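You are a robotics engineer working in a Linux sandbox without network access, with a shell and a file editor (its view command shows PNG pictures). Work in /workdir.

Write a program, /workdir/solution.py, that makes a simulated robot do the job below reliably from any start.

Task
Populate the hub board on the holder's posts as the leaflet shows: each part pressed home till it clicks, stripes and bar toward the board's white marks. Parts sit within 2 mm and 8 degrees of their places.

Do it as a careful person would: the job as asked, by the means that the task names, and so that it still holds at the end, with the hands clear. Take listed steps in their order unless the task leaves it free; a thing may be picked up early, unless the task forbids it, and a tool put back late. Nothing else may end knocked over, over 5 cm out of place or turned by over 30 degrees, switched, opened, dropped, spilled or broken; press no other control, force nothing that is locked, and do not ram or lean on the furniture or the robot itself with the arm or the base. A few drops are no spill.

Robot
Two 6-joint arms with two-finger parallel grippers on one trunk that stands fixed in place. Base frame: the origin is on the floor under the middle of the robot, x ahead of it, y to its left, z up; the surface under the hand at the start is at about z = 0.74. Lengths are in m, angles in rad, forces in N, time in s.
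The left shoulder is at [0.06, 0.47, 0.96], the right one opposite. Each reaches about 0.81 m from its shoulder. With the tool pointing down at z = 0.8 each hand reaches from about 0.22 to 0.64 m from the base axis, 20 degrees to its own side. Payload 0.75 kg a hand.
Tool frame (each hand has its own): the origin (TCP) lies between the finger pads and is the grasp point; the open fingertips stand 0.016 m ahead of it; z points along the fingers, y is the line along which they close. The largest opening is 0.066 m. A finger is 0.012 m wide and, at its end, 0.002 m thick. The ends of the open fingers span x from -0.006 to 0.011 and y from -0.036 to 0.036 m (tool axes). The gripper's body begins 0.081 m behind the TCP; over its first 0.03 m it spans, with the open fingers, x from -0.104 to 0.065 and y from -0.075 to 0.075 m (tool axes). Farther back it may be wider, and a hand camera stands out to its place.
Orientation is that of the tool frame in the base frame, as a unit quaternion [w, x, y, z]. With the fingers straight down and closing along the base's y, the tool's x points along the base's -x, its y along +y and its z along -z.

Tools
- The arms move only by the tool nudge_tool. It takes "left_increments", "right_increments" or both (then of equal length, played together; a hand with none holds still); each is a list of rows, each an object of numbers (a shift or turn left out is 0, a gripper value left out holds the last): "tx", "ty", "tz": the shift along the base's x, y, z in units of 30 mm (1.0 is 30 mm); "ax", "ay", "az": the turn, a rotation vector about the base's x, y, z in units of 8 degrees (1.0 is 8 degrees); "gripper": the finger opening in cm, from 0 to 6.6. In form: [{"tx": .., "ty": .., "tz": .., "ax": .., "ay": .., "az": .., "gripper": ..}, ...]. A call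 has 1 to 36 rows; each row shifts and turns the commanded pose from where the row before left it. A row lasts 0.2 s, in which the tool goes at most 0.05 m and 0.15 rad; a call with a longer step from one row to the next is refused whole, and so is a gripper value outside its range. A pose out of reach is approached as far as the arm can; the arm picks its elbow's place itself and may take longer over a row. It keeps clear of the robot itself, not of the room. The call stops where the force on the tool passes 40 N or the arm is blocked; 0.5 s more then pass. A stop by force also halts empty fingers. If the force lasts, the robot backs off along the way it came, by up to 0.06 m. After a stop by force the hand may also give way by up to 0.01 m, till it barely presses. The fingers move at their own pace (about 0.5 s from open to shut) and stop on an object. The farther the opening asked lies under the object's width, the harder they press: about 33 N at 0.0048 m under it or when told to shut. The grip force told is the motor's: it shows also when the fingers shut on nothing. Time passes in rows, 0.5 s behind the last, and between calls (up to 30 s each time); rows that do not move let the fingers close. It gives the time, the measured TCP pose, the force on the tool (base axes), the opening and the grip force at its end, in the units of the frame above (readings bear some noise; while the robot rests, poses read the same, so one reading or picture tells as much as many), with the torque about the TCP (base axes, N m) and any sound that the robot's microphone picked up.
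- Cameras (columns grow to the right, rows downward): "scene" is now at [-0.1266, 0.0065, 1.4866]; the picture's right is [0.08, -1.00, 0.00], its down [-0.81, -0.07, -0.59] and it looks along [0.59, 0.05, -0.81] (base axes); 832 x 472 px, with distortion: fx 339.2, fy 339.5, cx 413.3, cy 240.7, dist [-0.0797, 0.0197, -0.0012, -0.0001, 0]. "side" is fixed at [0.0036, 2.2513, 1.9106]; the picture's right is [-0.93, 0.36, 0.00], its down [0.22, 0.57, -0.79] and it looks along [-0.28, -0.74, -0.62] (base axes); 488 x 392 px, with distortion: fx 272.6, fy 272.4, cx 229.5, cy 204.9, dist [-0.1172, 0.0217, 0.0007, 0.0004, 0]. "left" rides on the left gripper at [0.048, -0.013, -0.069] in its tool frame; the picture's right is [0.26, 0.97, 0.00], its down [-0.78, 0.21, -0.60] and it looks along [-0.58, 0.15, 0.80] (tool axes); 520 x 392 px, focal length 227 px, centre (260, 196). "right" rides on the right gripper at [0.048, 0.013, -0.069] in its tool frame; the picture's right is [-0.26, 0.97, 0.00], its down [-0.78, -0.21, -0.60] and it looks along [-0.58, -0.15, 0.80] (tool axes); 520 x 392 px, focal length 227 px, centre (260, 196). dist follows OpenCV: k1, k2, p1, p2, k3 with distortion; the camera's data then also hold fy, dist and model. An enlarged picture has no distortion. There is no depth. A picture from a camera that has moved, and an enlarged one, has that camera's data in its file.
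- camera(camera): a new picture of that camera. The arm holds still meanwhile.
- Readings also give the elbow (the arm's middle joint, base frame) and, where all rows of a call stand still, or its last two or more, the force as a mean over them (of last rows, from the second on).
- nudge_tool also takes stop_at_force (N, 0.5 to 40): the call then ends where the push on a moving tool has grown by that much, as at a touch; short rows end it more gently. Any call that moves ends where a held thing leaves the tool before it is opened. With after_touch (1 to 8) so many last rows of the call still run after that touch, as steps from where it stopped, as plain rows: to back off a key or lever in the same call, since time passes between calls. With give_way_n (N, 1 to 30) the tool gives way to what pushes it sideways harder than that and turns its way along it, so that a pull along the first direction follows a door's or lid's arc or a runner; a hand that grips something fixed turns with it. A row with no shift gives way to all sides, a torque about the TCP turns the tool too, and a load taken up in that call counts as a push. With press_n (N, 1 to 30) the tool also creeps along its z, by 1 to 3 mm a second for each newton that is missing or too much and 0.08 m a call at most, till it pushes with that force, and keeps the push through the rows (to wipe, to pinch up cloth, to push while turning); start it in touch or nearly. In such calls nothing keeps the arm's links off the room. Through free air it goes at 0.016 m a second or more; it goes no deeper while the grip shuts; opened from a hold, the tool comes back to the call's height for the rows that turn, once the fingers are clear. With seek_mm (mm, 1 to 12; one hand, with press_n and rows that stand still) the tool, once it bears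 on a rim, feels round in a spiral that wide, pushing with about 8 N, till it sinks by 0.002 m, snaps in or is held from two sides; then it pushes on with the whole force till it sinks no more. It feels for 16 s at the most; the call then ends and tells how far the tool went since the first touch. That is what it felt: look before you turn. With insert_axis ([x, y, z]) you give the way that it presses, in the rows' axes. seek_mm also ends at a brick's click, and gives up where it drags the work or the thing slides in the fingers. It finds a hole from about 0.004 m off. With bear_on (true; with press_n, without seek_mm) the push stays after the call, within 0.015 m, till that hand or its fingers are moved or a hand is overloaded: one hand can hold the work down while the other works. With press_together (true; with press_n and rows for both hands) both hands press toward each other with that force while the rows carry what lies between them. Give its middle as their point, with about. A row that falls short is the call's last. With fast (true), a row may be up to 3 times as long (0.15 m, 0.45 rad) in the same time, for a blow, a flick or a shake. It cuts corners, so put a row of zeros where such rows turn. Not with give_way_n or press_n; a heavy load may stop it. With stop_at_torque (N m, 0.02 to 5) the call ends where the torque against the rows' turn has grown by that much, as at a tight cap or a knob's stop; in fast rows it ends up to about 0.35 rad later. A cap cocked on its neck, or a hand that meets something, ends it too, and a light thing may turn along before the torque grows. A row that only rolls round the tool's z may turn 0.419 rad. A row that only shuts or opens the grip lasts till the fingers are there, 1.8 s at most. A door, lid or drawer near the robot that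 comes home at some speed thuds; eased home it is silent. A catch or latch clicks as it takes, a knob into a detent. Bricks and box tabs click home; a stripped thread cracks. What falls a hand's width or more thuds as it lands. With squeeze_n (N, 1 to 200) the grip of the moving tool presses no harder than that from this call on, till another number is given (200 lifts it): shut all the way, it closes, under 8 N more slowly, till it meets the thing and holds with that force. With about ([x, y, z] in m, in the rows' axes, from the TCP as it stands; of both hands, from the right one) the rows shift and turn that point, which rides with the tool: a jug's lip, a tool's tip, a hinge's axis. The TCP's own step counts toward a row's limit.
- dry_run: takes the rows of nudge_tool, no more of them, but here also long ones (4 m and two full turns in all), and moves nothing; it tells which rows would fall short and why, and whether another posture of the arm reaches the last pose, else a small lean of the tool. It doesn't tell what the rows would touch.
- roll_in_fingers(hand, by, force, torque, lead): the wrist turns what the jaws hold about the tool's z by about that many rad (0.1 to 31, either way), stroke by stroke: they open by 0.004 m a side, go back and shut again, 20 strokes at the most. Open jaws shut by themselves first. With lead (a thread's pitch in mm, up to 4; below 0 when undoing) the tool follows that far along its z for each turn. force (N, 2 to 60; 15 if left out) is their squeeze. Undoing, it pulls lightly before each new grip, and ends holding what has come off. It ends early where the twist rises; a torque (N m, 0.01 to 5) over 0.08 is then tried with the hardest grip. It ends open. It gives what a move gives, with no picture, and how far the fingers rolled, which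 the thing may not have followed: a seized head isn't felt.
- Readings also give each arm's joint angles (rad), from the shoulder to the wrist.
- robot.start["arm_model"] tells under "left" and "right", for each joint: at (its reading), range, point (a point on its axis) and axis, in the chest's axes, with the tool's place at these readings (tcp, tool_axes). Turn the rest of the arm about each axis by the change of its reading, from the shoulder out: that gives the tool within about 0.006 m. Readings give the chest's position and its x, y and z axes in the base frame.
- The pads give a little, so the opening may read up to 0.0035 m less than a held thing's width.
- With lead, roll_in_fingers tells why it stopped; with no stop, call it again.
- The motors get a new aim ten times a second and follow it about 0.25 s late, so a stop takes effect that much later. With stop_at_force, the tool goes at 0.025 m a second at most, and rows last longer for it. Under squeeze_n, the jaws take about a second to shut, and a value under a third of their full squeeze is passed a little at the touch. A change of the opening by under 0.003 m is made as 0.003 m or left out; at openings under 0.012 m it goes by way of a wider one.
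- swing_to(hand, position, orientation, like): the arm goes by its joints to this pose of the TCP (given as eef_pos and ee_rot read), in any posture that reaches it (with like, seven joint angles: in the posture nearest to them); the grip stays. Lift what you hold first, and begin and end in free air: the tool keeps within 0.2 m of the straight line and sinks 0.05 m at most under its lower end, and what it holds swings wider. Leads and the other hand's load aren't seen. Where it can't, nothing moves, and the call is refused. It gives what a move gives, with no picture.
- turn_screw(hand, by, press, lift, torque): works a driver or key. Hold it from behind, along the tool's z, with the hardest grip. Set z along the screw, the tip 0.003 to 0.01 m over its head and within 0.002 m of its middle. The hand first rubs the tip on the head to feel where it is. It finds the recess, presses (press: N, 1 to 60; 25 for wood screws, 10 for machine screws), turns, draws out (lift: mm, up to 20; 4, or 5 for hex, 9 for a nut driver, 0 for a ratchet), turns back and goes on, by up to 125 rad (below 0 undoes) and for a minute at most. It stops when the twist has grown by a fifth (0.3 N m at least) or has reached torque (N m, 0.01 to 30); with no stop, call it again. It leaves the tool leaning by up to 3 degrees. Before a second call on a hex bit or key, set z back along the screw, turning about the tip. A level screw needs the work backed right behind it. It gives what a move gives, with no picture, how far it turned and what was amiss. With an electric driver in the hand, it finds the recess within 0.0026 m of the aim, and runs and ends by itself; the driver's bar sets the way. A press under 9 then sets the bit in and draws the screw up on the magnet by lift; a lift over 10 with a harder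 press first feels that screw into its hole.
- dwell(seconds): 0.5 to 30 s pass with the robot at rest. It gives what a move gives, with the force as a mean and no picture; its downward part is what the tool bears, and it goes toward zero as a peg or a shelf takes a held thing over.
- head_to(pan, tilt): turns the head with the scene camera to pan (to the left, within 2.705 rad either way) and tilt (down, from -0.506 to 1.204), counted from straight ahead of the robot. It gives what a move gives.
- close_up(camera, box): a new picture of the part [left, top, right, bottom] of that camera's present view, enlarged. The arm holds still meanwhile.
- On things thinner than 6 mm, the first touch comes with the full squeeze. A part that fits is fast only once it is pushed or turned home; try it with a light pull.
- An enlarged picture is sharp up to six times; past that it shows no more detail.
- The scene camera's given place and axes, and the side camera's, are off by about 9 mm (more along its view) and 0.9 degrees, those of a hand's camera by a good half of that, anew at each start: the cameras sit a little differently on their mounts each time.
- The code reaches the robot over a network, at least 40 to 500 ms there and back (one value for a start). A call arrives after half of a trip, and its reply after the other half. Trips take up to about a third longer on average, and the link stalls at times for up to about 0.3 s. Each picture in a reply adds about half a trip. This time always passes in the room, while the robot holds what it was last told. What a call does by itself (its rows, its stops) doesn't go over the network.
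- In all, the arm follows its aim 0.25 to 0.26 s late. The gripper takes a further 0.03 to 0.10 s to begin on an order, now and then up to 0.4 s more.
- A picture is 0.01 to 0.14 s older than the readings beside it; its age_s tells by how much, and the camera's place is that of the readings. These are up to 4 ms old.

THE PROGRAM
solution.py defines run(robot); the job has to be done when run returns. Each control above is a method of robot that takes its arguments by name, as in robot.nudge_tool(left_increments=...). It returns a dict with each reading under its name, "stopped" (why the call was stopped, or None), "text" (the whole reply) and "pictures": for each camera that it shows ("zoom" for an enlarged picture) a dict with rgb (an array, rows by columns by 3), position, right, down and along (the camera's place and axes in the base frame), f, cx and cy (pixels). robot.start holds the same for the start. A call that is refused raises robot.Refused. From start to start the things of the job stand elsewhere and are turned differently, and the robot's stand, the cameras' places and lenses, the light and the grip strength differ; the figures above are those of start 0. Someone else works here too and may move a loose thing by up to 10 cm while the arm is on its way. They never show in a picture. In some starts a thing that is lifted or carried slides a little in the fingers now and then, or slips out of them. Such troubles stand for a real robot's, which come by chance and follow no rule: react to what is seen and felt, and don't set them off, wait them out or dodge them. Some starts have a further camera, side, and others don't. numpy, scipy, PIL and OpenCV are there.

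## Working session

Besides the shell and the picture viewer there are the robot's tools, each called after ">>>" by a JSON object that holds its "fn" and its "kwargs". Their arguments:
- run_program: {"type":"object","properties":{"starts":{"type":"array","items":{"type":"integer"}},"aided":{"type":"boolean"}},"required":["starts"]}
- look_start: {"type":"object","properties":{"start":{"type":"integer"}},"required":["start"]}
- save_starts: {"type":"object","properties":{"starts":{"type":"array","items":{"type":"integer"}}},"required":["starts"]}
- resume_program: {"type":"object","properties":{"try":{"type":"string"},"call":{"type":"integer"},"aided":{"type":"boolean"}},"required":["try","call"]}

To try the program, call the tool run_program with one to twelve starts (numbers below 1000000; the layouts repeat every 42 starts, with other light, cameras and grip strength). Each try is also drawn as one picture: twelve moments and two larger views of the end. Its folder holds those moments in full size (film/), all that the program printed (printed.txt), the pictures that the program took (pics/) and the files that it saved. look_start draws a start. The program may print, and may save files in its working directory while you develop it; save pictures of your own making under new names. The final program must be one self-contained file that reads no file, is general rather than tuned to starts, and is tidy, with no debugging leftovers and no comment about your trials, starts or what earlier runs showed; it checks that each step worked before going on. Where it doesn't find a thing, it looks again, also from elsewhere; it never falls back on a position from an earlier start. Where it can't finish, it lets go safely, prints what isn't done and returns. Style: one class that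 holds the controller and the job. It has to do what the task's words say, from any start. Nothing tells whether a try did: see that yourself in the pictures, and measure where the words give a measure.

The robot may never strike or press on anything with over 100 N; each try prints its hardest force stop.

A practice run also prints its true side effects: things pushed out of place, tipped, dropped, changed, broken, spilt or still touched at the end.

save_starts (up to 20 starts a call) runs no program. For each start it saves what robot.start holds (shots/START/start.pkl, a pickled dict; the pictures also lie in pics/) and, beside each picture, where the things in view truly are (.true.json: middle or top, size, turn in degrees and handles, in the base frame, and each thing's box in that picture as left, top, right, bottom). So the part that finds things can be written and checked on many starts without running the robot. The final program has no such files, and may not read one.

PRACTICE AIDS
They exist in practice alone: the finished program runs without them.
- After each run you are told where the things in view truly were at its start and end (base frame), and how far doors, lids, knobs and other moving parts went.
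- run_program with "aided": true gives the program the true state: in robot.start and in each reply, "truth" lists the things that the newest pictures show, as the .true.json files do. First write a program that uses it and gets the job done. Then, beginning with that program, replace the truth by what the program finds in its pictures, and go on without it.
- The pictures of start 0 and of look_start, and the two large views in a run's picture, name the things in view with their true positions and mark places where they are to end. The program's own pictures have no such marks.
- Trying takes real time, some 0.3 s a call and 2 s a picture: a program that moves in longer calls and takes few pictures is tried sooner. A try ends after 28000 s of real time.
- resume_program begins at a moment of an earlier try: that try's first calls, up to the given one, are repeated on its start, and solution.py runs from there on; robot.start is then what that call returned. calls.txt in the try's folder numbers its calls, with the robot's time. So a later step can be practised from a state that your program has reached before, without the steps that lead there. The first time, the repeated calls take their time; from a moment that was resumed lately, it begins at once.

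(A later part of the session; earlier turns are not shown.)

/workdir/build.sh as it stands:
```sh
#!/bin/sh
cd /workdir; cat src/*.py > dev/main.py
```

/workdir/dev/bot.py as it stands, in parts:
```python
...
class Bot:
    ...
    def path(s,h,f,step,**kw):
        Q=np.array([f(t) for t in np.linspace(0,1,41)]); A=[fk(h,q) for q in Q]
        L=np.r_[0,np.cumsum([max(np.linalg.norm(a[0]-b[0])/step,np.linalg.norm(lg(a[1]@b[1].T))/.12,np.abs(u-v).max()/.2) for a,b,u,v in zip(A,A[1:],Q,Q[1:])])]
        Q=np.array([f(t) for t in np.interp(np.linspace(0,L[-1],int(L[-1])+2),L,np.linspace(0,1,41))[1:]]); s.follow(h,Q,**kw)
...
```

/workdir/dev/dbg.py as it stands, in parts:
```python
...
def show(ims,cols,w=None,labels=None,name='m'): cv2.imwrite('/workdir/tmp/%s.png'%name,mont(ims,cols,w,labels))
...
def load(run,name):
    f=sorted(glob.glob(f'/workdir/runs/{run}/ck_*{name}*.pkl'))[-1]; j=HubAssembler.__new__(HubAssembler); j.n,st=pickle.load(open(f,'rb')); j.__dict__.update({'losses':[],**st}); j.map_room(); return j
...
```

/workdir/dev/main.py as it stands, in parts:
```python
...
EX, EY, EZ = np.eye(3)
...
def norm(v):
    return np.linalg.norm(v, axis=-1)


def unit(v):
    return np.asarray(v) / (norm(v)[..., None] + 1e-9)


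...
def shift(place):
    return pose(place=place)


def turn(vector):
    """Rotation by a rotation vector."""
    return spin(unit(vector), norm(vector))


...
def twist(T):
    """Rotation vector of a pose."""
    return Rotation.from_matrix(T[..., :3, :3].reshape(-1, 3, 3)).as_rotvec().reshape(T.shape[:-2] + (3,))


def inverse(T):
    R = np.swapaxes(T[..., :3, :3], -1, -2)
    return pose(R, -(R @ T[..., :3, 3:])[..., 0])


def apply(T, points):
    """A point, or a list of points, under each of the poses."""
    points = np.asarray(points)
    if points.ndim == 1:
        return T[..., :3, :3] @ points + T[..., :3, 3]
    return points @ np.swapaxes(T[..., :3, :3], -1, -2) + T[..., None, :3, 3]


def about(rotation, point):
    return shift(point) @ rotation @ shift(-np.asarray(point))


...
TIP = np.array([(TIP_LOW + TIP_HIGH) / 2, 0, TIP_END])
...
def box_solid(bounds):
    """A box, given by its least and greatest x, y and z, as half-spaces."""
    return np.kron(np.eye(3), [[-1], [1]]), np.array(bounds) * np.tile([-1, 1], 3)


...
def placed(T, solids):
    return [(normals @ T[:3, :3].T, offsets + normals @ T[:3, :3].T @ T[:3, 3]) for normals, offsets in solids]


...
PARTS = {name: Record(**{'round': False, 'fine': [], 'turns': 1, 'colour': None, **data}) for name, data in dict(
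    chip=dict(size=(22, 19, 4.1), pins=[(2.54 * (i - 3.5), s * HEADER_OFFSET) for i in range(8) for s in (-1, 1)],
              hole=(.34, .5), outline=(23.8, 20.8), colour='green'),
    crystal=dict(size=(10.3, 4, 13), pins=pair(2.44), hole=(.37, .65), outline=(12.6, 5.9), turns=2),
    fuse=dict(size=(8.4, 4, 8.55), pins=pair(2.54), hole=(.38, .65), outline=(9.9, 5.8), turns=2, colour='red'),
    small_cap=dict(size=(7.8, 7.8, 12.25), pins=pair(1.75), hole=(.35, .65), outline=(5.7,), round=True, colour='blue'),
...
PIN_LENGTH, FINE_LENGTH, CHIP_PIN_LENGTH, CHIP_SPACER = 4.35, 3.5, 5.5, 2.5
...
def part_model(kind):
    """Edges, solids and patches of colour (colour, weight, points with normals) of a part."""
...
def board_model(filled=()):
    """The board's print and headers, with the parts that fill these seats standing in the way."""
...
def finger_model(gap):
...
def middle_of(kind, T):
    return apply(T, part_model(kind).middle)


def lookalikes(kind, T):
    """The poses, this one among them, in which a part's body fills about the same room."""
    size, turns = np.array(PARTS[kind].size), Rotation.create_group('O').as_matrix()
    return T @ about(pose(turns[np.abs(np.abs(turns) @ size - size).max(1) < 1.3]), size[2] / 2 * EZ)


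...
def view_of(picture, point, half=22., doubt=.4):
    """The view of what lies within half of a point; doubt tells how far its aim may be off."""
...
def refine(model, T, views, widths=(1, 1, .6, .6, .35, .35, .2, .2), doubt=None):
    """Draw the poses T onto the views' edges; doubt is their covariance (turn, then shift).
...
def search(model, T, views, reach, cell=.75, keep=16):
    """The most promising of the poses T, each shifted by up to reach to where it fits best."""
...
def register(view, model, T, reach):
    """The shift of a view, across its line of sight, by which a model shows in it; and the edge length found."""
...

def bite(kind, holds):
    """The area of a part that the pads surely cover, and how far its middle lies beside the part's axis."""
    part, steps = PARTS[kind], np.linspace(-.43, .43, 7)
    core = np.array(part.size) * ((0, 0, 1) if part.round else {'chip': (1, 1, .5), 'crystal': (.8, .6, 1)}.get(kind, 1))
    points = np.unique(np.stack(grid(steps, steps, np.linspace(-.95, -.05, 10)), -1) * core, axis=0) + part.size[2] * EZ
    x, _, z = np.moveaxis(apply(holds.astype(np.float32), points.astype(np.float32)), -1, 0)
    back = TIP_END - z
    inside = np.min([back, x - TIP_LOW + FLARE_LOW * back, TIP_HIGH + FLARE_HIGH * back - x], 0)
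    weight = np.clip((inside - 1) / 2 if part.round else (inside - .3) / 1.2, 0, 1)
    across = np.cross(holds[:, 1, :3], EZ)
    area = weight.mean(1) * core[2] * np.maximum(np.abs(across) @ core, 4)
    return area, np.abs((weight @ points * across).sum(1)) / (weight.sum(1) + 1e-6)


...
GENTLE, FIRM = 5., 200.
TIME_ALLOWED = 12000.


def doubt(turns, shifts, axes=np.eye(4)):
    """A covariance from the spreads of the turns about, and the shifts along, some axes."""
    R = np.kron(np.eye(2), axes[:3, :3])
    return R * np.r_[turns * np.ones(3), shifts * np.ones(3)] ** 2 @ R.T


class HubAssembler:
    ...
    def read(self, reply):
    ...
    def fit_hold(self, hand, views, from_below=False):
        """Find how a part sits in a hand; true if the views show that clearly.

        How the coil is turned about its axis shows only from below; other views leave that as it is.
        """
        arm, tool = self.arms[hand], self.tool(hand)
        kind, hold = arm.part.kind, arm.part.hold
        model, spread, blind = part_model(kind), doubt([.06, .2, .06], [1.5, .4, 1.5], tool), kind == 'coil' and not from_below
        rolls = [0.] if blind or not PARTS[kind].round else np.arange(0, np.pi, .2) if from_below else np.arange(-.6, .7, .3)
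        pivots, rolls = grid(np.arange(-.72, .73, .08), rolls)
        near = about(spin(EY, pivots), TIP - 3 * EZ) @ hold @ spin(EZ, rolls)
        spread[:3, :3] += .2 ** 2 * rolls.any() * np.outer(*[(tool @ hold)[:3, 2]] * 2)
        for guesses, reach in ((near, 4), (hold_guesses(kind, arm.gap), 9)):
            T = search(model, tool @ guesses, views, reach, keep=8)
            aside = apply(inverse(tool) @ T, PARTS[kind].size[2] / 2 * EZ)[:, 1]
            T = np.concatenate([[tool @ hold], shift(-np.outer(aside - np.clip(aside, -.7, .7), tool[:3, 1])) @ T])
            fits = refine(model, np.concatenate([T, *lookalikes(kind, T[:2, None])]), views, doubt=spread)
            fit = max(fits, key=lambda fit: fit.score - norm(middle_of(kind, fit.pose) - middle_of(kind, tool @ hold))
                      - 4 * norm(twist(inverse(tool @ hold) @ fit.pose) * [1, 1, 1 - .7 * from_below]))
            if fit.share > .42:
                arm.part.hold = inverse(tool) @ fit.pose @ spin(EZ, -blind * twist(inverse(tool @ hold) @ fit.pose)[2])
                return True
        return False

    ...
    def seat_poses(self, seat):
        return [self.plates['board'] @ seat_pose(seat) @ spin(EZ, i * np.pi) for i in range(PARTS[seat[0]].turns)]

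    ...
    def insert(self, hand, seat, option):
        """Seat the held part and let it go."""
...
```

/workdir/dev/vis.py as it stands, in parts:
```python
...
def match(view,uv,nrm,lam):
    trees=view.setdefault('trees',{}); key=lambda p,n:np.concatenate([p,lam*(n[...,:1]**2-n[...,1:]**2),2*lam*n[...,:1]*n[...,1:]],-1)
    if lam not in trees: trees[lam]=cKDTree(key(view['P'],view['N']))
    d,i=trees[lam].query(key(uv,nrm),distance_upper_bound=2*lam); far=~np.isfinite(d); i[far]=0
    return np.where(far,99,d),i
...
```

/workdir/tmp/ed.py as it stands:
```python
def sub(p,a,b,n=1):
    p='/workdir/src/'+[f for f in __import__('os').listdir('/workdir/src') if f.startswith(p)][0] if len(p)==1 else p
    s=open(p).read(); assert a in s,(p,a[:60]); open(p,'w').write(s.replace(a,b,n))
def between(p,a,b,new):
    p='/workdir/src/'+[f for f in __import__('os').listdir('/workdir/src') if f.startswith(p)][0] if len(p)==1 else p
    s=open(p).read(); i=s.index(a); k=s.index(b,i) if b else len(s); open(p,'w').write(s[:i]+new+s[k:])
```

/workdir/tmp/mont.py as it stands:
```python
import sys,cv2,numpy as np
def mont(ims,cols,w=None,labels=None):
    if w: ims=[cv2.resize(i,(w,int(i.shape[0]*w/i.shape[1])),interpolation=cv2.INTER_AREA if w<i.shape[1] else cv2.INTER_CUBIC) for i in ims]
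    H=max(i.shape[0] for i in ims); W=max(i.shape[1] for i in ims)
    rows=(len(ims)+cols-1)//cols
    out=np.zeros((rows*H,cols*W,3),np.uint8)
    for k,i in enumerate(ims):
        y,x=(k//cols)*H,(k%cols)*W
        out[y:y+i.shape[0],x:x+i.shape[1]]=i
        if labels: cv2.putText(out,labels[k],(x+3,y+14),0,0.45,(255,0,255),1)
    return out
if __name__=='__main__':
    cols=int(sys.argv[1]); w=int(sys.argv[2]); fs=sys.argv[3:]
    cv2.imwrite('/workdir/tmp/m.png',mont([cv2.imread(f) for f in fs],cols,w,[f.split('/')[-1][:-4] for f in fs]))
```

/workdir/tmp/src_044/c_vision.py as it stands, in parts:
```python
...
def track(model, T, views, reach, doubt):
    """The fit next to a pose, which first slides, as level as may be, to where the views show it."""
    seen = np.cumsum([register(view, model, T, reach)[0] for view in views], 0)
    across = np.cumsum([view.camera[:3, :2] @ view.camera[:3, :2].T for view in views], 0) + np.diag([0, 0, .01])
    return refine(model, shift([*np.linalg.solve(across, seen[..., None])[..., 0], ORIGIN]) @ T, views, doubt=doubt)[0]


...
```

```bash
cd /workdir; sed -n 1,235p src/c_vision.py; cat dev/dbg.py
```

```text
# ---------------------------------------------------------------- pictures
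# A picture has rgb, a camera matrix K and the camera's pose. A view is a piece of it, seen square on
# and scaled to mm at a point of interest, with its edge elements.

def project(picture, points):
    p = apply(inverse(picture.camera), points) @ picture.K.T
    return p[..., :2] / p[..., 2:]


def on_plane(picture, pixels, height):
    rays = np.c_[pixels, np.ones(len(pixels))] @ (picture.camera[:3, :3] @ np.linalg.inv(picture.K)).T
    return picture.camera[:3, 3] + rays * (height - picture.camera[2, 3]) / rays[:, 2:]


def warp(picture, matrix, size, rgb=None):
    """The picture resampled by a map from new to old pixels, and where it has content."""
    rgb = picture.rgb.astype(np.float32) if rgb is None else rgb
    image = cv2.warpPerspective(rgb, matrix, size, flags=cv2.INTER_CUBIC | cv2.WARP_INVERSE_MAP,
                                borderMode=cv2.BORDER_REPLICATE)
    inside = cv2.warpPerspective(np.ones(rgb.shape[:2], np.uint8), matrix, size,
                                 flags=cv2.INTER_NEAREST | cv2.WARP_INVERSE_MAP)
    return np.clip(image, 0, 255), cv2.erode(inside, np.ones((7, 7)))


def from_above(picture, plane, size):
    """A map of the picture on a plane, one pixel to the mm, with the plane's origin in its middle."""
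    T = inverse(picture.camera) @ plane @ shift(np.r_[-np.array(size) / 2, 0])
    return warp(picture, picture.K @ T[:3, [0, 1, 3]], size)


def colour_match(rgb, colour):
    """From 1 where pixels have this colour to -1 where they do not."""
    r, g, b = np.moveaxis(rgb, -1, 0)
    total = r + g + b + 30
    value = {'red': lambda: np.minimum((r - g) / total - .17, .1 - (g - b) / total) / .04,
             'copper': lambda: np.minimum((r - g) / total - .12, (g - b) / total - .05) / .04,
             'blue': lambda: ((b - g) / total - .22) / .06,
             'mat': lambda: ((b - r) / total - .07) / .04,
             'yellow': lambda: np.minimum((g - b) / total - .15, (r - g) / total + .03) / .04,
             'green': lambda: ((g - np.maximum(r, b)) / total - .04) / .04,
             'black': lambda: np.log(330 / total) / .3}[colour]()
    return np.clip(value, -1, 1)


def view_of(picture, point, half=22., doubt=.4):
    """The view of what lies within half of a point; doubt tells how far its aim may be off."""
    centre, n = picture.camera[:3, 3], 352
    camera, distance, pitch = frame(point - centre, picture.camera[:3, 0], centre), norm(point - centre), 2 * half / n
    K = np.array([[distance / pitch, 0, n / 2 - .5], [0, distance / pitch, n / 2 - .5], [0, 0, 1]])
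    density, rgb = picture.K[0, 0] / K[0, 0], picture.rgb.astype(np.float32)
    if density > 1.2:
        rgb = cv2.GaussianBlur(rgb, (0, 0), .45 * density)
    image, inside = warp(picture, picture.K @ (inverse(picture.camera) @ camera)[:3, :3] @ np.linalg.inv(K), (n, n), rgb)
    blur = max(1., 1 / density)
    smooth = cv2.GaussianBlur(np.sqrt(image + 8), (0, 0), .9 * blur)
    gx, gy = (cv2.Sobel(smooth, -1, a, 1 - a) / 8 for a in (1, 0))
    xx, yy, xy = (gx * gx).sum(2), (gy * gy).sum(2), (gx * gy).sum(2)
    slope = np.sqrt(np.hypot(xx - yy, 2 * xy))
    row, column = np.nonzero((slope > .03 / blur) & (inside > 0))
    normal = direction(.5 * np.arctan2(2 * xy, xx - yy)[row, column])[:, :2]
    far_before, before, peak, after, far_after = (
        map_coordinates(slope, [row + o * normal[:, 1], column + o * normal[:, 0]], order=1)
        for o in (-3.5 * blur, -1, 0, 1, 3.5 * blur))
    sharp = (peak - np.minimum(far_before, far_after)) * blur
    keep = (peak > before) & (peak >= after) & (sharp > max(.05, 3 * np.median(slope) * blur)) & (sharp > .45 * peak * blur)
    offset = (before - after) / (2 * (before + after - 2 * peak) - 1e-9)
    points = (np.c_[column, row] + offset[:, None] * normal - n / 2 + .5) * pitch
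    return Record(camera=camera, distance=distance, half=half, pitch=pitch, image=image.astype(np.uint8), inside=inside,
                  points=np.vstack([points[keep], (999, 999)]), normals=np.vstack([normal[keep], (1, 0)]),
                  strength=np.r_[np.sqrt(np.minimum(sharp[keep] / .25, 1)), 0], trees={}, doubt=doubt,
                  screens=placed(inverse(camera), picture.screens))


def sample(view, layer, uv):
    index = np.clip(((uv + view.half) / view.pitch).astype(int), 0, len(layer) - 1)
    return layer[index[..., 1], index[..., 0]]


def in_view(view, points):
    seen = apply(inverse(view.camera), points)
    return seen[..., :2] / seen[..., 2:] * view.distance


def within(corners, points, margin):
    """Whether points of a plane lie in the hull of some corners, widened by a margin."""
    sides = ConvexHull(corners).equations
    return (points @ sides[:, :2].T + sides[:, 2]).max(1) < margin


def busyness(view, points):
    """The length of the edges round each point, as far as they do not all run the same way."""
    weight = np.exp(-cdist(in_view(view, points), view.points, 'sqeuclidean') / 72) * view.strength * view.pitch
    return weight.sum(1) - np.abs(weight @ (view.normals @ [1, 1j]) ** 2)


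def in_sight(view, uv):
    return (np.abs(uv).max(-1) < view.half) * sample(view, view.inside, uv)


def nearest_edge(view, uv, normals, scale):
    """Distance to, and index of, the view's nearest edge element of like direction."""
    def key(p, n):
        return np.concatenate([p, scale * (n[..., :1] ** 2 - n[..., 1:] ** 2), 2 * scale * n[..., :1] * n[..., 1:]], -1)
    if scale not in view.trees:
        view.trees[scale] = cKDTree(key(view.points, view.normals))
    distance, index = view.trees[scale].query(key(uv, normals), distance_upper_bound=2 * scale)
    return np.minimum(distance, 99), np.minimum(index, len(view.points) - 1)


def behind_solids(solids, points, rays):
    """Whether the rays from these points run into one of a model's solids."""
    hidden, skin = np.zeros(points.shape[:-1], bool), .12
    rays = np.where(np.abs(rays) < 1e-6, 1e-6, rays)
    for x, y, bottom, top, a, b in solids:
        p = points - np.float32([x, y, (bottom + top) / 2])
        halves = {2: (top - bottom) / 2, 0: a, 1: b} if b else {2: (top - bottom) / 2}
        spans = [(-p[..., i] / rays[..., i], (half - skin) / np.abs(rays[..., i])) for i, half in halves.items()]
        if not b:
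            flat = (rays[..., :2] ** 2).sum(-1)
            middle = -(p * rays)[..., :2].sum(-1) / flat
            square = middle ** 2 - ((p[..., :2] ** 2).sum(-1) - (a - skin) ** 2) / flat
            spans.append((middle, np.sign(square) * np.sqrt(np.abs(square))))
        hidden |= np.min([m + w for m, w in spans], 0) > np.maximum(np.max([m - w for m, w in spans], 0), 0)
    return hidden


def behind_screens(screens, eye, points, skin=.25):
    """Whether points are hidden from an eye by a convex screen such as a finger."""
    rays = (points - eye).astype(np.float32)
    hidden = np.zeros(rays.shape[:-1], bool)
    for normals, offsets in screens:
        slope = rays @ normals.T.astype(np.float32)
        cut = (offsets - skin - eye @ normals.T).astype(np.float32) / np.where(np.abs(slope) < 1e-6, 1e-6, slope)
        hidden |= np.minimum(np.where(slope > 0, cut, 9).min(-1), .994) > np.where(slope < 0, cut, 0).max(-1)
    return hidden


def draw(model, T, view):
    """Places, normals, visible weights and camera coordinates of a model's edges at the poses T."""
    edges, local = model.edges, (inverse(view.camera) @ T).astype(np.float32)
    rays = inverse(local)[:, None, :3, 3].astype(np.float32) - edges[:, :3]
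    points = edges[:, :3] + edges[:, 6:7] * unit(np.cross(edges[:, 3:6], rays))
    seen = points @ local[:, :3, :3].transpose(0, 2, 1) + local[:, None, :3, 3]
    tangent = edges[:, 3:6] @ local[:, :3, :3].transpose(0, 2, 1)
    uv = seen[..., :2] / seen[..., 2:]
    along = tangent[..., :2] - uv * tangent[..., 2:]
    hidden = behind_solids(model.solids, points, rays) | behind_screens(view.screens, ORIGIN, seen)
    weight = edges[:, 7] * norm(along) * ~hidden
    facing = (unit(edges[model.plain:, :3] * [1, 1, 0]) * unit(rays[:, model.plain:])).sum(-1)
    weight[:, model.plain:] *= np.clip(3 * facing - .6, 0, 1)
    return uv * view.distance, unit(along)[..., ::-1] * [-1, 1], weight, seen


def paint_score(model, T, views):
    """How well the model's patches of colour agree with the views; white and dim count against the first patch."""
    score = np.zeros(len(T))
    for view in views:
        local, base = inverse(view.camera) @ T, None
        for colour, weight, patch in model.paint:
            seen, normals = apply(local, patch[:, :3]), patch[:, 3:] @ local[:, :3, :3].transpose(0, 2, 1)
            uv = seen[..., :2] / seen[..., 2:] * view.distance
            facing = np.maximum(-(normals * unit(seen)).sum(-1) - .2, 0)
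            facing = facing * in_sight(view, uv) * ~behind_screens(view.screens, ORIGIN, seen, -.4)
            rgb = sample(view, view.image, uv).astype(float)
            level = np.log(rgb.min(-1) + 10)
            if base is None:
                match, base = colour_match(rgb, colour), ((facing * level).sum(1) + 1.2) / (facing.sum(1) + .3)
            else:
                match = np.clip((level - base[:, None] - .45) / .3, -1, 1)
                match = match if colour == 'white' else -2 * np.maximum(match, 0)
            score += weight * (facing * match).sum(1) / np.maximum(facing.sum(1), .15 * len(patch))
    return score


def refine(model, T, views, widths=(1, 1, .6, .6, .35, .35, .2, .2), doubt=None):
    """Draw the poses T onto the views' edges; doubt is their covariance (turn, then shift).

    The results come best first, each with its score and the share of its edges that were found.
    """
    start, T, n = T, T.copy(), 6 + 2 * len(views)
    prior = np.diag(np.r_[np.zeros(6), np.repeat([(.15 / view.doubt) ** 2 for view in views], 2)])
    prior = np.tile(prior, (len(T), 1, 1))
    if doubt is not None:
        prior[:, :6, :6] = .15 ** 2 * np.linalg.inv(doubt)
    state = np.zeros((len(T), n))
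    for width in np.multiply(widths, max(views[0].pitch / .15, 1)):
        middle = apply(T, model.middle)
        state[:, :6] = np.c_[twist(T @ inverse(start)), middle - apply(start, model.middle)]
        A, b = prior + np.diag([20.] * 3 + [.5] * (n - 3)), -(prior @ state[..., None])[..., 0]
        found = total = 0
        for i, view in enumerate(views):
            uv, normals, weight, seen = draw(model, T, view)
            uv = uv + state[:, None, 6 + 2 * i:8 + 2 * i]
            weight = weight * in_sight(view, uv)
            distance, index, use = np.full(weight.shape, 99.), np.zeros(weight.shape, int), weight > 0
            distance[use], index[use] = nearest_edge(view, uv[use], normals[use], max(1.5 * width, .4))
            pull = np.exp(-.5 * (distance / width) ** 2) * view.strength[index] * weight
            across = np.concatenate([normals, -(normals * uv).sum(-1, keepdims=True) / view.distance], -1)
            across = across * view.distance / seen[..., 2:] @ view.camera[:3, :3].T
            J = np.zeros(weight.shape + (n,))
            J[..., :3], J[..., 3:6] = np.cross(apply(view.camera, seen) - middle[:, None], across), across
            J[..., 6 + 2 * i:8 + 2 * i] = normals
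            A += (J * pull[..., None]).transpose(0, 2, 1) @ J
            b += np.einsum('hn,hnj->hj', pull * ((view.points[index] - uv) * normals).sum(-1), J)
            found, total = found + pull.sum(1), total + weight.sum(1)
        step = np.linalg.solve(A, b[..., None])[..., 0]
        T, state = shift(step[:, 3:6]) @ about(turn(step[:, :3]), middle) @ T, state + step
    score = found - .25 * total + paint_score(model, T, views) - 20 * np.einsum('hi,hij,hj->h', state, prior, state)
    return [Record(pose=T[i], score=score[i], share=found[i] / (total[i] + 1e-6), length=total[i])
            for i in np.argsort(-score)]


def search(model, T, views, reach, cell=.75, keep=16):
    """The most promising of the poses T, each shifted by up to reach to where it fits best."""
    k = int(np.ceil(reach / cell))
    steps = np.stack(grid(*[np.arange(-k, k + 1)] * 3), -1)
    steps = steps[norm(steps) <= k]
    scores = -.1 * norm(steps).astype(np.float32)
    for view in views:
        n = int(2 * view.half / cell)
        uv = np.stack(np.meshgrid(*[(np.arange(n) + .5) * cell - view.half] * 2), -1)
        shape, turns = (8, n, n, 2), direction(np.arange(8) * np.pi / 8)[:, None, None, :2]
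        distance, index = nearest_edge(view, np.broadcast_to(uv, shape), np.broadcast_to(turns, shape), cell * 4 / 3)
        field = (np.exp(-.5 * (distance / cell) ** 2) * view.strength[index] - .3) * in_sight(view, uv)
        field = np.pad(field.astype(np.float32), ((0, 0), (k, k), (k, k)))
        windows = np.lib.stride_tricks.sliding_window_view(field, (2 * k + 1,) * 2, (1, 2)).reshape(8 * n * n, -1)
        uv, normals, weight, _ = draw(model, T, view)
        i, j = np.nonzero(weight * (np.abs(uv).max(-1) < view.half))
        x, y = np.clip(((uv[i, j] + view.half) / cell).astype(int), 0, n - 1).T
        way = np.round(np.arctan2(normals[i, j, 1], normals[i, j, 0]) * 8 / np.pi).astype(int) % 8
        template = sparse.csr_matrix((weight[i, j].astype(np.float32), (i, (way * n + y) * n + x)), (len(T), 8 * n * n))
        x, y = np.round(steps @ view.camera[:3, :2]).astype(int).T + k
        scores = scores + (template @ windows)[:, y * (2 * k + 1) + x]
import sys; sys.path.insert(0,'/workdir/dev'); sys.path.insert(0,'/workdir/tmp')
import pickle,time,cv2,numpy as np
from main import *
from mont import mont
np.set_printoptions(precision=2,suppress=True,linewidth=170)
OLD=dict(scap='small_cap',lcap='large_cap',xtal='crystal')
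def oldpic(p,screens=()):
    return Record(rgb=p['rgb'],K=np.array([[p['f'],0,p['cx']-.5],[0,p['f'],p['cy']-.5],[0,0,1]]),camera=pose(np.c_[p['right'],p['down'],p['along']],p['position']),screens=screens)
def overlay(view,items,scale=1,edges=False):
    im=cv2.resize(view.image,None,fx=scale,fy=scale,interpolation=cv2.INTER_CUBIC)[...,::-1].copy()
    def px(uv): return ((uv+view.half)/view.pitch*scale-.5)
    if edges:
        for p in px(view.points[:-1]): im[int(np.clip(p[1]+.5,0,len(im)-1)),int(np.clip(p[0]+.5,0,len(im)-1))]=(0,255,255)
    for j,(m,T) in enumerate(items):
        uv,n,w,_=(a[0] for a in draw(m,T[None],view))
        for p,nn,ww in zip(px(uv),n,w):
            if ww>0 and np.abs(p).max()<1e4:
                t=np.array([nn[1],-nn[0]])*1.6*scale
                cv2.line(im,tuple(np.round((p-t)*16).astype(int)),tuple(np.round((p+t)*16).astype(int)),[(0,255,0),(255,0,255),(255,255,0)][j%3],1,cv2.LINE_AA,4)
    return im
def show(ims,cols,w=None,labels=None,name='m'): cv2.imwrite('/workdir/tmp/%s.png'%name,mont(ims,cols,w,labels))
import glob
def load(run,name):
    f=sorted(glob.glob(f'/workdir/runs/{run}/ck_*{name}*.pkl'))[-1]; j=HubAssembler.__new__(HubAssembler); j.n,st=pickle.load(open(f,'rb')); j.__dict__.update({'losses':[],**st}); j.map_room(); return j
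def pic(run,n): return pickle.load(open(f'/workdir/runs/{run}/p{n:04d}.pkl','rb'))
def pics(run,a,b): return [pickle.load(open(g,'rb')) for g in sorted(glob.glob(f'/workdir/runs/{run}/p[0-9]*.pkl')) if a<=int(g[-8:-4])<=b]
def moves(run): return pickle.load(open(f'/workdir/runs/{run}/moves.pkl','rb'))
```

```bash
cd /workdir; cat > tmp/e2.py <<'E'
import sys; sys.path.insert(0,'/workdir/tmp')
from ed import *
sub('d','''def bite(kind, holds):''','''def squared(kind, holds):
    """The holds with the part's sides laid flat on the pads, where they nearly are."""
    across = holds[:, 1, :3]
    side = unit(across * [1, 1, 0]) * (np.abs(across[:, 2:]) < .24) if PARTS[kind].round else np.trunc(1.03 * across)
    return about(turn(np.cross((holds[:, :3, :3] @ side[..., None])[..., 0], EY)), middle_of(kind, holds)) @ holds


def bite(kind, holds):''')
between('g','''        model, spread, blind = part_model(kind)''','''        rolls = [0.] if blind''','''        model, blind, rocks = part_model(kind), kind == 'coil' and not from_below, kind == 'chip' or arm.squeeze != FIRM
        spread = doubt([.06, .2, .06] if rocks else [SQ, .2, SQ], [1.5, .4, 1.5], tool)
''')
sub('g','''            fits = refine(model, np.concatenate([T, *lookalikes(kind, T[:2, None])]), views, doubt=spread)
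''','''            T = np.concatenate([T, *lookalikes(kind, T[:2, None])])
            fits = refine(model, T if rocks else tool @ squared(kind, inverse(tool) @ T), views, doubt=spread)
''')
sub('e','TIME_ALLOWED = 12000.','TIME_ALLOWED = 12000.\nSQ = .015')
E
python3 tmp/e2.py; ./build.sh; cat > tmp/z5.py <<'E'
import sys,glob,pickle,re,copy; sys.path.insert(0,'/workdir/dev')
from dbg import *
import main
NAME={'upright usb socket':'usb','box fuse':'fuse','square usb socket':'host','small capacitor':'small_cap','large capacitor':'large_cap','tall crystal':'crystal','power jack':'jack','chip module':'chip','choke coil':'coil'}
rows=[]
class Fake(HubAssembler):
    def __init__(s): pass
    def tool(s,h,q=None): return s.T
for d in sorted(sum([glob.glob('runs/'+a) for a in sys.argv[2:]],[])):
    L=open(d+'/log.txt').read().split('\n'); P={int(f[-8:-4]):f for f in glob.glob(d+'/p*.pkl')}; C={int(f.split('ck_')[1][:4]):f for f in glob.glob(d+'/ck_*')}
    last=None; byaw=-90
    for l in L:
        if 'INSERT' in l: hand=l.split()[3]; seat=eval(re.search(r'\(.*\)',l)[0]); last=None
        m=re.match(r'(\d+) .*tips \[(.*)\] rot \[(.*)\]',l)
        if m: last=(int(m[1]),np.array(m[2].split(),float),np.array(m[3].split(),float))
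        if 'inserted True' in l and last and last[1][2]<-2 and seat[0]!='chip':
            n=last[0]; ks=sorted(k for k in P if k<=n)[-2:]; w,o=[pickle.load(open(P[k],'rb')) for k in ks]; T,gap,part=o.tools[hand]
            st=pickle.load(open(C[min(k for k in C if k>=n)],'rb'))[1]; board=st['plates']['board']; model=board_model(st['filled'][:-1])
            tr=[t for t in o.truth+w.truth if NAME.get(t['name'])==seat[0] and norm(1e3*np.array(t['centre'])-apply(T,TIP))<22]
            b=[t for t in o.truth+w.truth if 'hub board' in t['name']]
            if b: byaw=b[0]['yaw']
            if not tr: continue
            t=min(tr,key=lambda t:norm(1e3*np.array(t['centre'])-apply(T,TIP))); point=middle_of(seat[0],T@part.hold)
            off,found=register(view_of(w,point,25),finger_model(gap),T,3); w.camera=shift(-off*(found>4))@w.camera
            views=[view_of(o,point,25,.1),view_of(w,point,25,.5)]; width,depth,height=PARTS[seat[0]].size
            body=placed(T@part.hold,[box_solid(np.array([-width,width,-depth,depth,0,2*height])/2)])
            for v in views:
                pv=Record(**{**vars(v),'screens':v.screens+placed(inverse(v.camera),body)}); v.camera,v.doubt=shift(-register(pv,model,board,1.)[0])@v.camera,.08
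            row=[]
            for sq,squeeze in((0,5.),(.03,FIRM),(.012,FIRM)):
                main.SQ=sq; j=Fake(); j.T=T; j.arms={hand:Record(part=copy.deepcopy(part),gap=gap,squeeze=squeeze)}; j.plates={'board':board}
                ok=j.fit_hold(hand,views); O=min((inverse(H)@T@j.arms[hand].part.hold for H in j.seat_poses(seat)),key=lambda D:norm(twist(D)))
                row.append([ok,*apply(O,-PIN_LENGTH*EZ),(t['yaw']-byaw-np.degrees(twist(O)[2])+45)%90-45,t['tilt']-np.degrees(norm(twist(O)[:2]))])
            rows.append((seat[0],d[5:],n,np.array(row)))
pickle.dump(rows,open(sys.argv[1],'wb'))
E
(OMP_NUM_THREADS=1 python3 tmp/z5.py tmp/z5a.pkl '041_*' > tmp/z5a.out 2>&1 &) ; time OMP_NUM_THREADS=1 python3 tmp/z5.py tmp/z5b.pkl '042_*' '044_*'; cat tmp/z5a.out; cat > tmp/z6.py <<'E'
import pickle,numpy as np
np.set_printoptions(precision=2,suppress=True,linewidth=170)
rows=sum([pickle.load(open('tmp/z5%s.pkl'%a,'rb')) for a in 'ab'],[])
for k in sorted({r[0] for r in rows}):
    a=np.array([r[3] for r in rows if r[0]==k]); print(k,len(a))
    for i in range(a.shape[1]): print('   ok %.2f'%a[:,i,0].mean(),'rms x y',np.sqrt((a[:,i,1:3]**2).mean(0)),'z sd %.2f yaw %.2f max %.1f tilt %.2f'%(a[:,i,3].std(),a[:,i,4].std(),np.abs(a[:,i,4]).max(),np.sqrt((a[:,i,5]**2).mean())))
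E
python3 tmp/z6.py
```

```text
coil 9
   ok 1.00 rms x y [0.34 0.16] z sd 0.13 yaw 1.51 max 3.0 tilt 0.51
   ok 1.00 rms x y [0.34 0.16] z sd 0.13 yaw 1.51 max 3.0 tilt 0.54
   ok 1.00 rms x y [0.34 0.16] z sd 0.14 yaw 1.51 max 3.0 tilt 0.41
crystal 20
   ok 1.00 rms x y [1.09 0.32] z sd 0.49 yaw 1.96 max 4.7 tilt 3.59
   ok 1.00 rms x y [0.37 0.27] z sd 0.32 yaw 1.36 max 3.7 tilt 1.17
   ok 1.00 rms x y [0.35 0.25] z sd 0.31 yaw 0.68 max 1.5 tilt 0.88
fuse 68
   ok 0.97 rms x y [1.01 0.33] z sd 0.56 yaw 1.75 max 6.5 tilt 8.18
   ok 1.00 rms x y [0.55 0.27] z sd 0.23 yaw 1.28 max 4.0 tilt 2.39
   ok 0.97 rms x y [0.5  0.25] z sd 0.23 yaw 0.79 max 2.1 tilt 2.41
host 13
   ok 1.00 rms x y [0.64 0.46] z sd 0.28 yaw 0.65 max 1.8 tilt 1.66
   ok 1.00 rms x y [0.6  0.44] z sd 0.26 yaw 0.62 max 1.8 tilt 1.44
   ok 1.00 rms x y [0.4  0.42] z sd 0.25 yaw 0.55 max 1.7 tilt 0.69
jack 14
   ok 1.00 rms x y [0.45 0.28] z sd 0.30 yaw 0.34 max 0.8 tilt 1.10
   ok 1.00 rms x y [0.4  0.27] z sd 0.29 yaw 0.37 max 0.8 tilt 0.91
   ok 1.00 rms x y [0.27 0.26] z sd 0.28 yaw 0.32 max 0.8 tilt 0.70
large_cap 18
   ok 1.00 rms x y [0.37 0.3 ] z sd 0.27 yaw 0.57 max 1.2 tilt 0.64
   ok 1.00 rms x y [0.38 0.3 ] z sd 0.27 yaw 0.58 max 1.2 tilt 0.61
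   ok 1.00 rms x y [0.37 0.29] z sd 0.27 yaw 0.58 max 1.2 tilt 0.63
small_cap 70
   ok 0.99 rms x y [0.34 0.32] z sd 0.29 yaw 1.14 max 5.9 tilt 0.81
   ok 1.00 rms x y [0.34 0.32] z sd 0.29 yaw 2.27 max 16.3 tilt 0.81
   ok 1.00 rms x y [0.33 0.31] z sd 0.29 yaw 2.28 max 16.5 tilt 0.79
usb 42
   ok 1.00 rms x y [0.35 0.27] z sd 3.35 yaw 0.91 max 3.0 tilt 0.86
   ok 1.00 rms x y [0.35 0.23] z sd 3.35 yaw 1.14 max 6.1 tilt 0.89
   ok 1.00 rms x y [0.33 0.22] z sd 3.35 yaw 1.08 max 5.9 tilt 0.82
real	2m35.257s
user	2m26.571s
sys	0m6.795s
```

```bash
cd /workdir; cat >> tmp/z6.py <<'E'
for k,d,n,a in rows:
    if np.abs(a[:,1:3]).max()>1.3 or np.abs(a[:,4]).max()>4 or np.abs(a[:,3]+2.9).max()>1.2 or not a[:,0].all(): print(k,d,n,*[r.round(1) for r in a])
E
python3 tmp/z6.py | tail -n +33
```

```text
small_cap 041_start0 714 [ 0.  -0.3  0.  -3.1  1.1  0.5] [ 1.  -0.3  0.  -3.1 -0.9  0.6] [ 1.  -0.3  0.  -3.1 -0.9  0.6]
usb 041_start33 1670 [ 1.  -0.4 -0.4 19.  -2.3 -1.2] [ 1.  -0.4 -0.5 19.   6.1 -0.2] [ 1.  -0.4 -0.6 19.   5.9 -0.1]
small_cap 041_start7 1301 [ 1.   0.4 -0.2 -2.8 -3.   0. ] [ 1.   0.3 -0.1 -2.8 16.3  0.6] [ 1.   0.3 -0.1 -2.8 16.5  0.7]
crystal 042_start45 334 [ 1.  -0.1  0.4 -2.6 -4.1 -0.3] [ 1.  -0.1  0.4 -2.6 -3.3 -0.2] [ 1.  -0.1  0.2 -2.6 -1.5 -0. ]
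fuse 042_start45 571 [ 1.  -0.8  0.  -2.9  0.3 -2.4] [ 1.  -0.7  0.  -2.9 -0.1 -1.7] [ 0.  -0.2  0.1 -2.8 -2.1  0.8]
fuse 042_start49 596 [  1.    2.4   1.1   0.2  -1.  -11.6] [ 1.  -0.1 -0.  -2.5 -3.  -0.6] [ 1.  -0.1 -0.1 -2.5 -1.4 -0.8]
small_cap 042_start51 1561 [ 1.  -0.2  0.3 -2.7 -4.  -0.8] [ 1.  -0.2  0.3 -2.7 -4.1 -0.8] [ 1.  -0.1  0.3 -2.7 -4.3 -0.5]
fuse 042_start63 1557 [  1.   -6.5  -0.8   0.4  -6.5 -63.5] [ 1.  -0.6 -0.2 -2.8 -4.   2.3] [ 1.  -0.6 -0.2 -2.8 -1.8  2.2]
fuse 042_start63 1631 [ 0.   0.6  0.3 -2.2  1.7  2.8] [ 1.   0.8  0.1 -2.3 -0.5  1. ] [ 1.   0.9  0.1 -2.3 -0.1  0.2]
fuse 042_start66 671 [ 0.  -0.4  0.4 -2.8  0.2 -0.5] [ 1.  -0.3  0.2 -2.6 -0.9 -0.9] [ 1.  -0.3  0.2 -2.6 -0.8 -0.9]
small_cap 042_start66 1006 [ 1.   0.4 -0.  -2.7 -5.9 -0.4] [ 1.   0.3 -0.  -2.7 -6.1 -0.4] [ 1.   0.3 -0.  -2.7 -6.  -0.3]
crystal 042_start70 404 [  1.   -4.6   0.6  -1.2  -4.7 -15.6] [ 1.  -0.3 -0.4 -3.2 -1.5 -3.4] [ 1.  -0.4 -0.4 -3.2 -0.8 -2.1]
fuse 042_start76 478 [ 1.   2.1 -0.1 -3.4 -1.7 10. ] [ 1.   2.1 -0.1 -3.4 -1.8 10.1] [ 1.   2.1 -0.1 -3.4 -1.7 10.2]
fuse 044_start52 757 [ 1.  -0.5 -0.8 -2.9 -4.7 -0.6] [ 1.  -0.5 -0.4 -2.9 -2.3  0.8] [ 1.  -0.4 -0.3 -2.8 -1.2  1.1]
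fuse 044_start55 703 [ 1.  -0.2  0.1 -2.8  0.3  4. ] [ 1.  -1.2  0.1 -2.7 -0.7  1.8] [ 0.  -0.3 -0.4 -2.8  0.3  6.7]
host 044_start60 1183 [ 1.   1.3 -0.7 -2.7  1.8 -2.7] [ 1.   1.3 -0.7 -2.7  1.8 -2.6] [ 1.   1.  -0.5 -2.7  1.7 -1.3]
fuse 044_start75 673 [ 1.   1.5  0.  -3.1  2.6 -2.4] [ 1.   0.6 -0.  -2.8  0.8  3.5] [ 1.   0.2 -0.1 -2.7 -0.2  1.4]
host 044_start75 1188 [ 1.   1.5  0.5 -2.6  1.7 -4.1] [ 1.   1.5  0.5 -2.6  1.7 -3.9] [ 1.  -0.3  0.5 -3.   1.1 -0.4]
crystal 044_start84 409 [ 1.  -0.2  0.1 -2.3 -4.2  1.8] [ 1.  -0.2  0.1 -2.3 -3.7  1.8] [ 1.  -0.2 -0.1 -2.4 -1.4  1. ]
fuse 044_start84 637 [ 1.  -1.8 -0.3 -3.1 -2.4 -8.6] [ 1.  -1.8 -0.2 -3.1 -2.  -8.6] [ 1.  -1.8  0.  -3.1 -0.9 -8.6]
```

```bash
cd /workdir; python3 - <<'E'
import sys; sys.path.insert(0,'/workdir/dev')
from dbg import *
ims=[]
for r,n in(('041_start7',1291),('041_start7',1301),('042_start51',1561),('042_start66',1006)):
    im=cv2.imread('runs/%s/f%04d_hold.jpg'%(r,n))
    for j in(0,1):
        for i in(0,1): ims.append(cv2.resize(im[i*352+86:i*352+266,j*352+86:j*352+266],None,fx=2,fy=2,interpolation=cv2.INTER_CUBIC))
show(ims,4)
E
```

```text
(no output)
```

View /workdir/tmp/m.png

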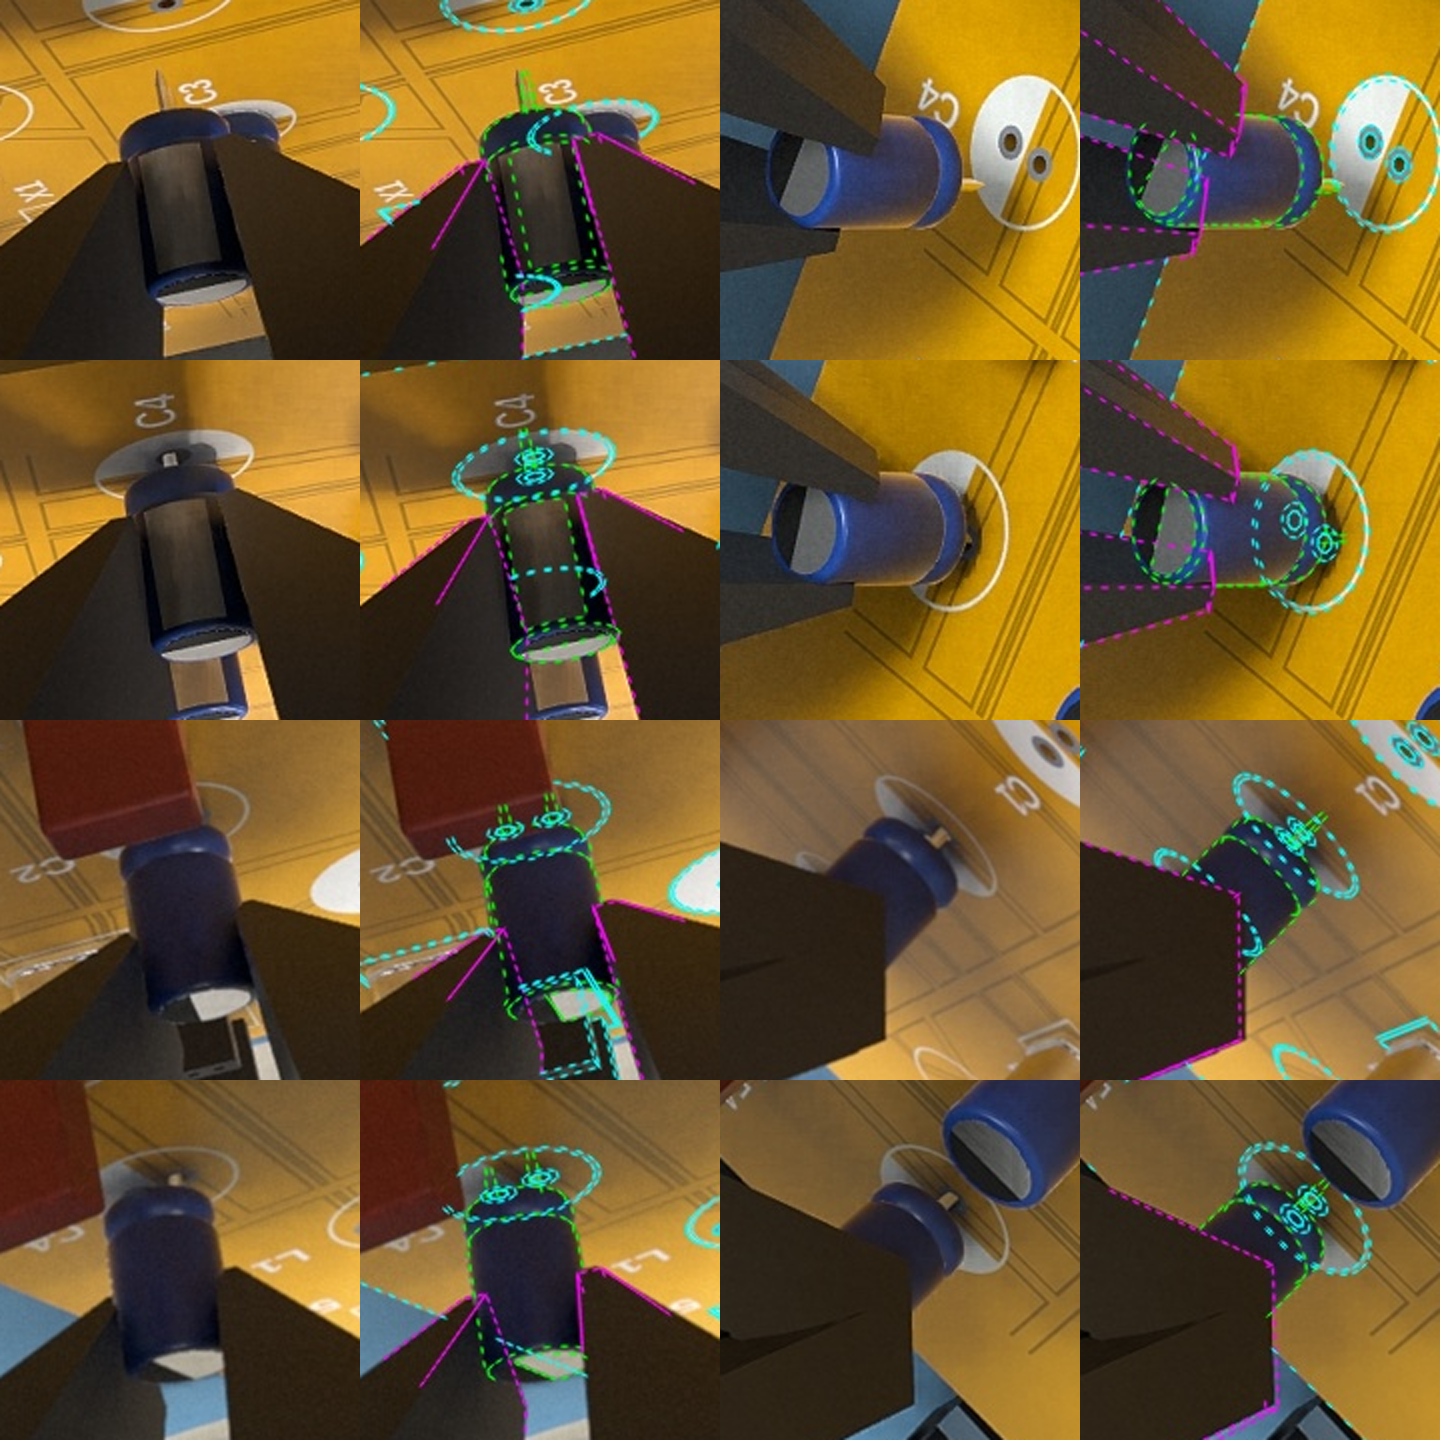

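```bash
cd /workdir; cat > tmp/z7.py <<'E'
"""cache views of every at-seat measurement with the truth"""
import sys,glob,pickle,re,copy; sys.path.insert(0,'/workdir/dev')
from dbg import *
NAME={'upright usb socket':'usb','box fuse':'fuse','square usb socket':'host','small capacitor':'small_cap','large capacitor':'large_cap','tall crystal':'crystal','power jack':'jack','chip module':'chip','choke coil':'coil'}
import os; os.makedirs('tmp/seat',exist_ok=True)
for d in sorted(sum([glob.glob('runs/'+a) for a in sys.argv[1:]],[])):
    L=open(d+'/log.txt').read().split('\n'); P={int(f[-8:-4]):f for f in glob.glob(d+'/p*.pkl')}; C={int(f.split('ck_')[1][:4]):f for f in glob.glob(d+'/ck_*')}
    byaw=-90; out=[]; first=0
    for i,l in enumerate(L):
        if 'INSERT' in l: hand=l.split()[3]; seat=eval(re.search(r'\(.*\)',l)[0]); n0=int(l.split()[0])
        m=re.match(r'(\d+) .*tips \[(.*)\] rot \[(.*)\]',l)
        if m and ' hold ' in L[i-1] and L[i-1].split()[0]==m[1]:
            n=int(m[1]); ks=sorted(k for k in P if k<=n)[-2:]; w,o=[pickle.load(open(P[k],'rb')) for k in ks]; T,gap,part=o.tools[hand]
            st=pickle.load(open(C[max(k for k in C if k<=n0)],'rb'))[1]; model=board_model(st['filled'])
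            board=pickle.load(open(C[min(k for k in C if k>=n)],'rb'))[1]['plates']['board']
            tr=[t for t in o.truth+w.truth if NAME.get(t['name'])==seat[0] and norm(1e3*np.array(t['centre'])-apply(T,TIP))<17]
            b=[t for t in o.truth+w.truth if 'hub board' in t['name']]
            if not tr or not b or b[0]['tilt']: continue
            t=min(tr,key=lambda t:norm(1e3*np.array(t['centre'])-apply(T,TIP))); point=middle_of(seat[0],T@part.hold)
            off,found=register(view_of(w,point,25),finger_model(gap),T,3); w.camera=shift(-off*(found>4))@w.camera
            views=[view_of(o,point,25,.1),view_of(w,point,25,.5)]; width,depth,height=PARTS[seat[0]].size
            body=placed(T@part.hold,[box_solid(np.array([-width,width,-depth,depth,0,2*height])/2)])
            beside=[Record(**{**vars(v),'screens':v.screens+placed(inverse(v.camera),body)}) for v in views]
            board=track(model,board,beside,4,doubt([.002,.002,.02],[3,3,1.5])).pose
            for v,pv in zip(views,beside): v.camera,v.doubt=shift(-register(pv,model,board,1.)[0])@v.camera,.08; v.trees={}
            nxt=' '.join(L[i+1:i+5]); good='snap' in nxt.split('feel')[0].split('settle')[0]
            pickle.dump(Record(run=d[5:],n=n,seat=seat,T=T,gap=gap,part=part,views=views,board=board,t=t,b=b[0],good=good,tips=np.array(m[2].split(),float)),open('tmp/seat/%s_%s_%04d.pkl'%(seat[0],d[5:],n),'wb'))
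E
(OMP_NUM_THREADS=1 python3 tmp/z7.py '041_*' 044_start84 > tmp/z5a.out 2>&1 &) ; time OMP_NUM_THREADS=1 python3 tmp/z7.py '042_*' '044_start[5-7]*'; cat tmp/z5a.out; ls tmp/seat | cut -d0 -f1 | uniq -c; du -sh tmp/seat; sed -n 235,275p src/c_vision.py
```

```text
    165 chip_
     23 coil_
     43 crystal_
    210 fuse_
     99 host_
     67 jack_
     40 large_cap_
    205 small_cap_
    256 usb_
1.5G	tmp/seat
        scores = scores + (template @ windows)[:, y * (2 * k + 1) + x]
    T = shift(steps[scores.argmax(1)] * cell) @ T
    chosen = []
    for i in np.argsort(-scores.max(1) - paint_score(model, T, views))[:40 * keep]:
        if len(chosen) < keep and all(np.sum(T[i, :3, :3] * T[j, :3, :3]) < 2.92 for j in chosen):
            chosen.append(i)
    return T[chosen]


def register(view, model, T, reach):
    """The shift of a view, across its line of sight, by which a model shows in it; and the edge length found."""
    uv, normals, weight, _ = (a[0] for a in draw(model, T[None], view))
    use = weight * in_sight(view, uv) > 0
    uv, normals, weight = uv[use], normals[use], weight[use]
    cell = max(.25, reach / 7)
    steps = np.stack(grid(*[np.arange(-reach, reach + .01, cell)] * 2), -1)[:, None]
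    distance, index = nearest_edge(view, uv + steps, np.broadcast_to(normals, (len(steps),) + uv.shape), 2 * cell)
    offset = steps[np.argmax(np.exp(-.5 * (distance / cell) ** 2) * view.strength[index] @ weight), 0]
    for width in (cell, cell / 2, cell / 2, .15 + cell / 9, .1 + cell / 9):
        distance, index = nearest_edge(view, uv + offset, normals, max(2 * width, .4))
        pull = np.exp(-.5 * (distance / width) ** 2) * view.strength[index] * weight
        error = ((view.points[index] - uv - offset) * normals).sum(1)
        offset = offset + np.linalg.solve(normals.T * pull @ normals + .2 * np.eye(2), normals.T @ (pull * error))
    return view.camera[:3, :2] @ offset, np.linalg.eigvalsh(normals.T * pull @ normals)[0]


def track(model, T, views, reach, doubt):
    """The fit next to a pose, which first slides, as level as may be, to where the views show it."""
    seen = np.cumsum([register(view, model, T, reach)[0] for view in views], 0)
    across = np.cumsum([view.camera[:3, :2] @ view.camera[:3, :2].T for view in views], 0) + np.diag([0, 0, .01])
    return refine(model, shift([*np.linalg.solve(across, seen[..., None])[..., 0], ORIGIN]) @ T, views, doubt=doubt)[0]


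def identify(views, point, kinds, leaning):
    """The best fit of a part of one of these kinds that lies, or may also lean, near a point."""
    fits = [Record(score=-np.inf, share=0)]
    for kind in kinds:
        colour, model, T = PARTS[kind].colour, part_model(kind), resting_attitudes(kind)
        if not colour or max((colour_match(view.image.astype(float), colour) > 0).mean() for view in views) > .003:
            if leaning:
                T = np.concatenate([T, pose(Rotation.random(1500, random_state=0).as_matrix())])
real	6m52.509s
user	6m24.585s
sys	0m2.281s
```

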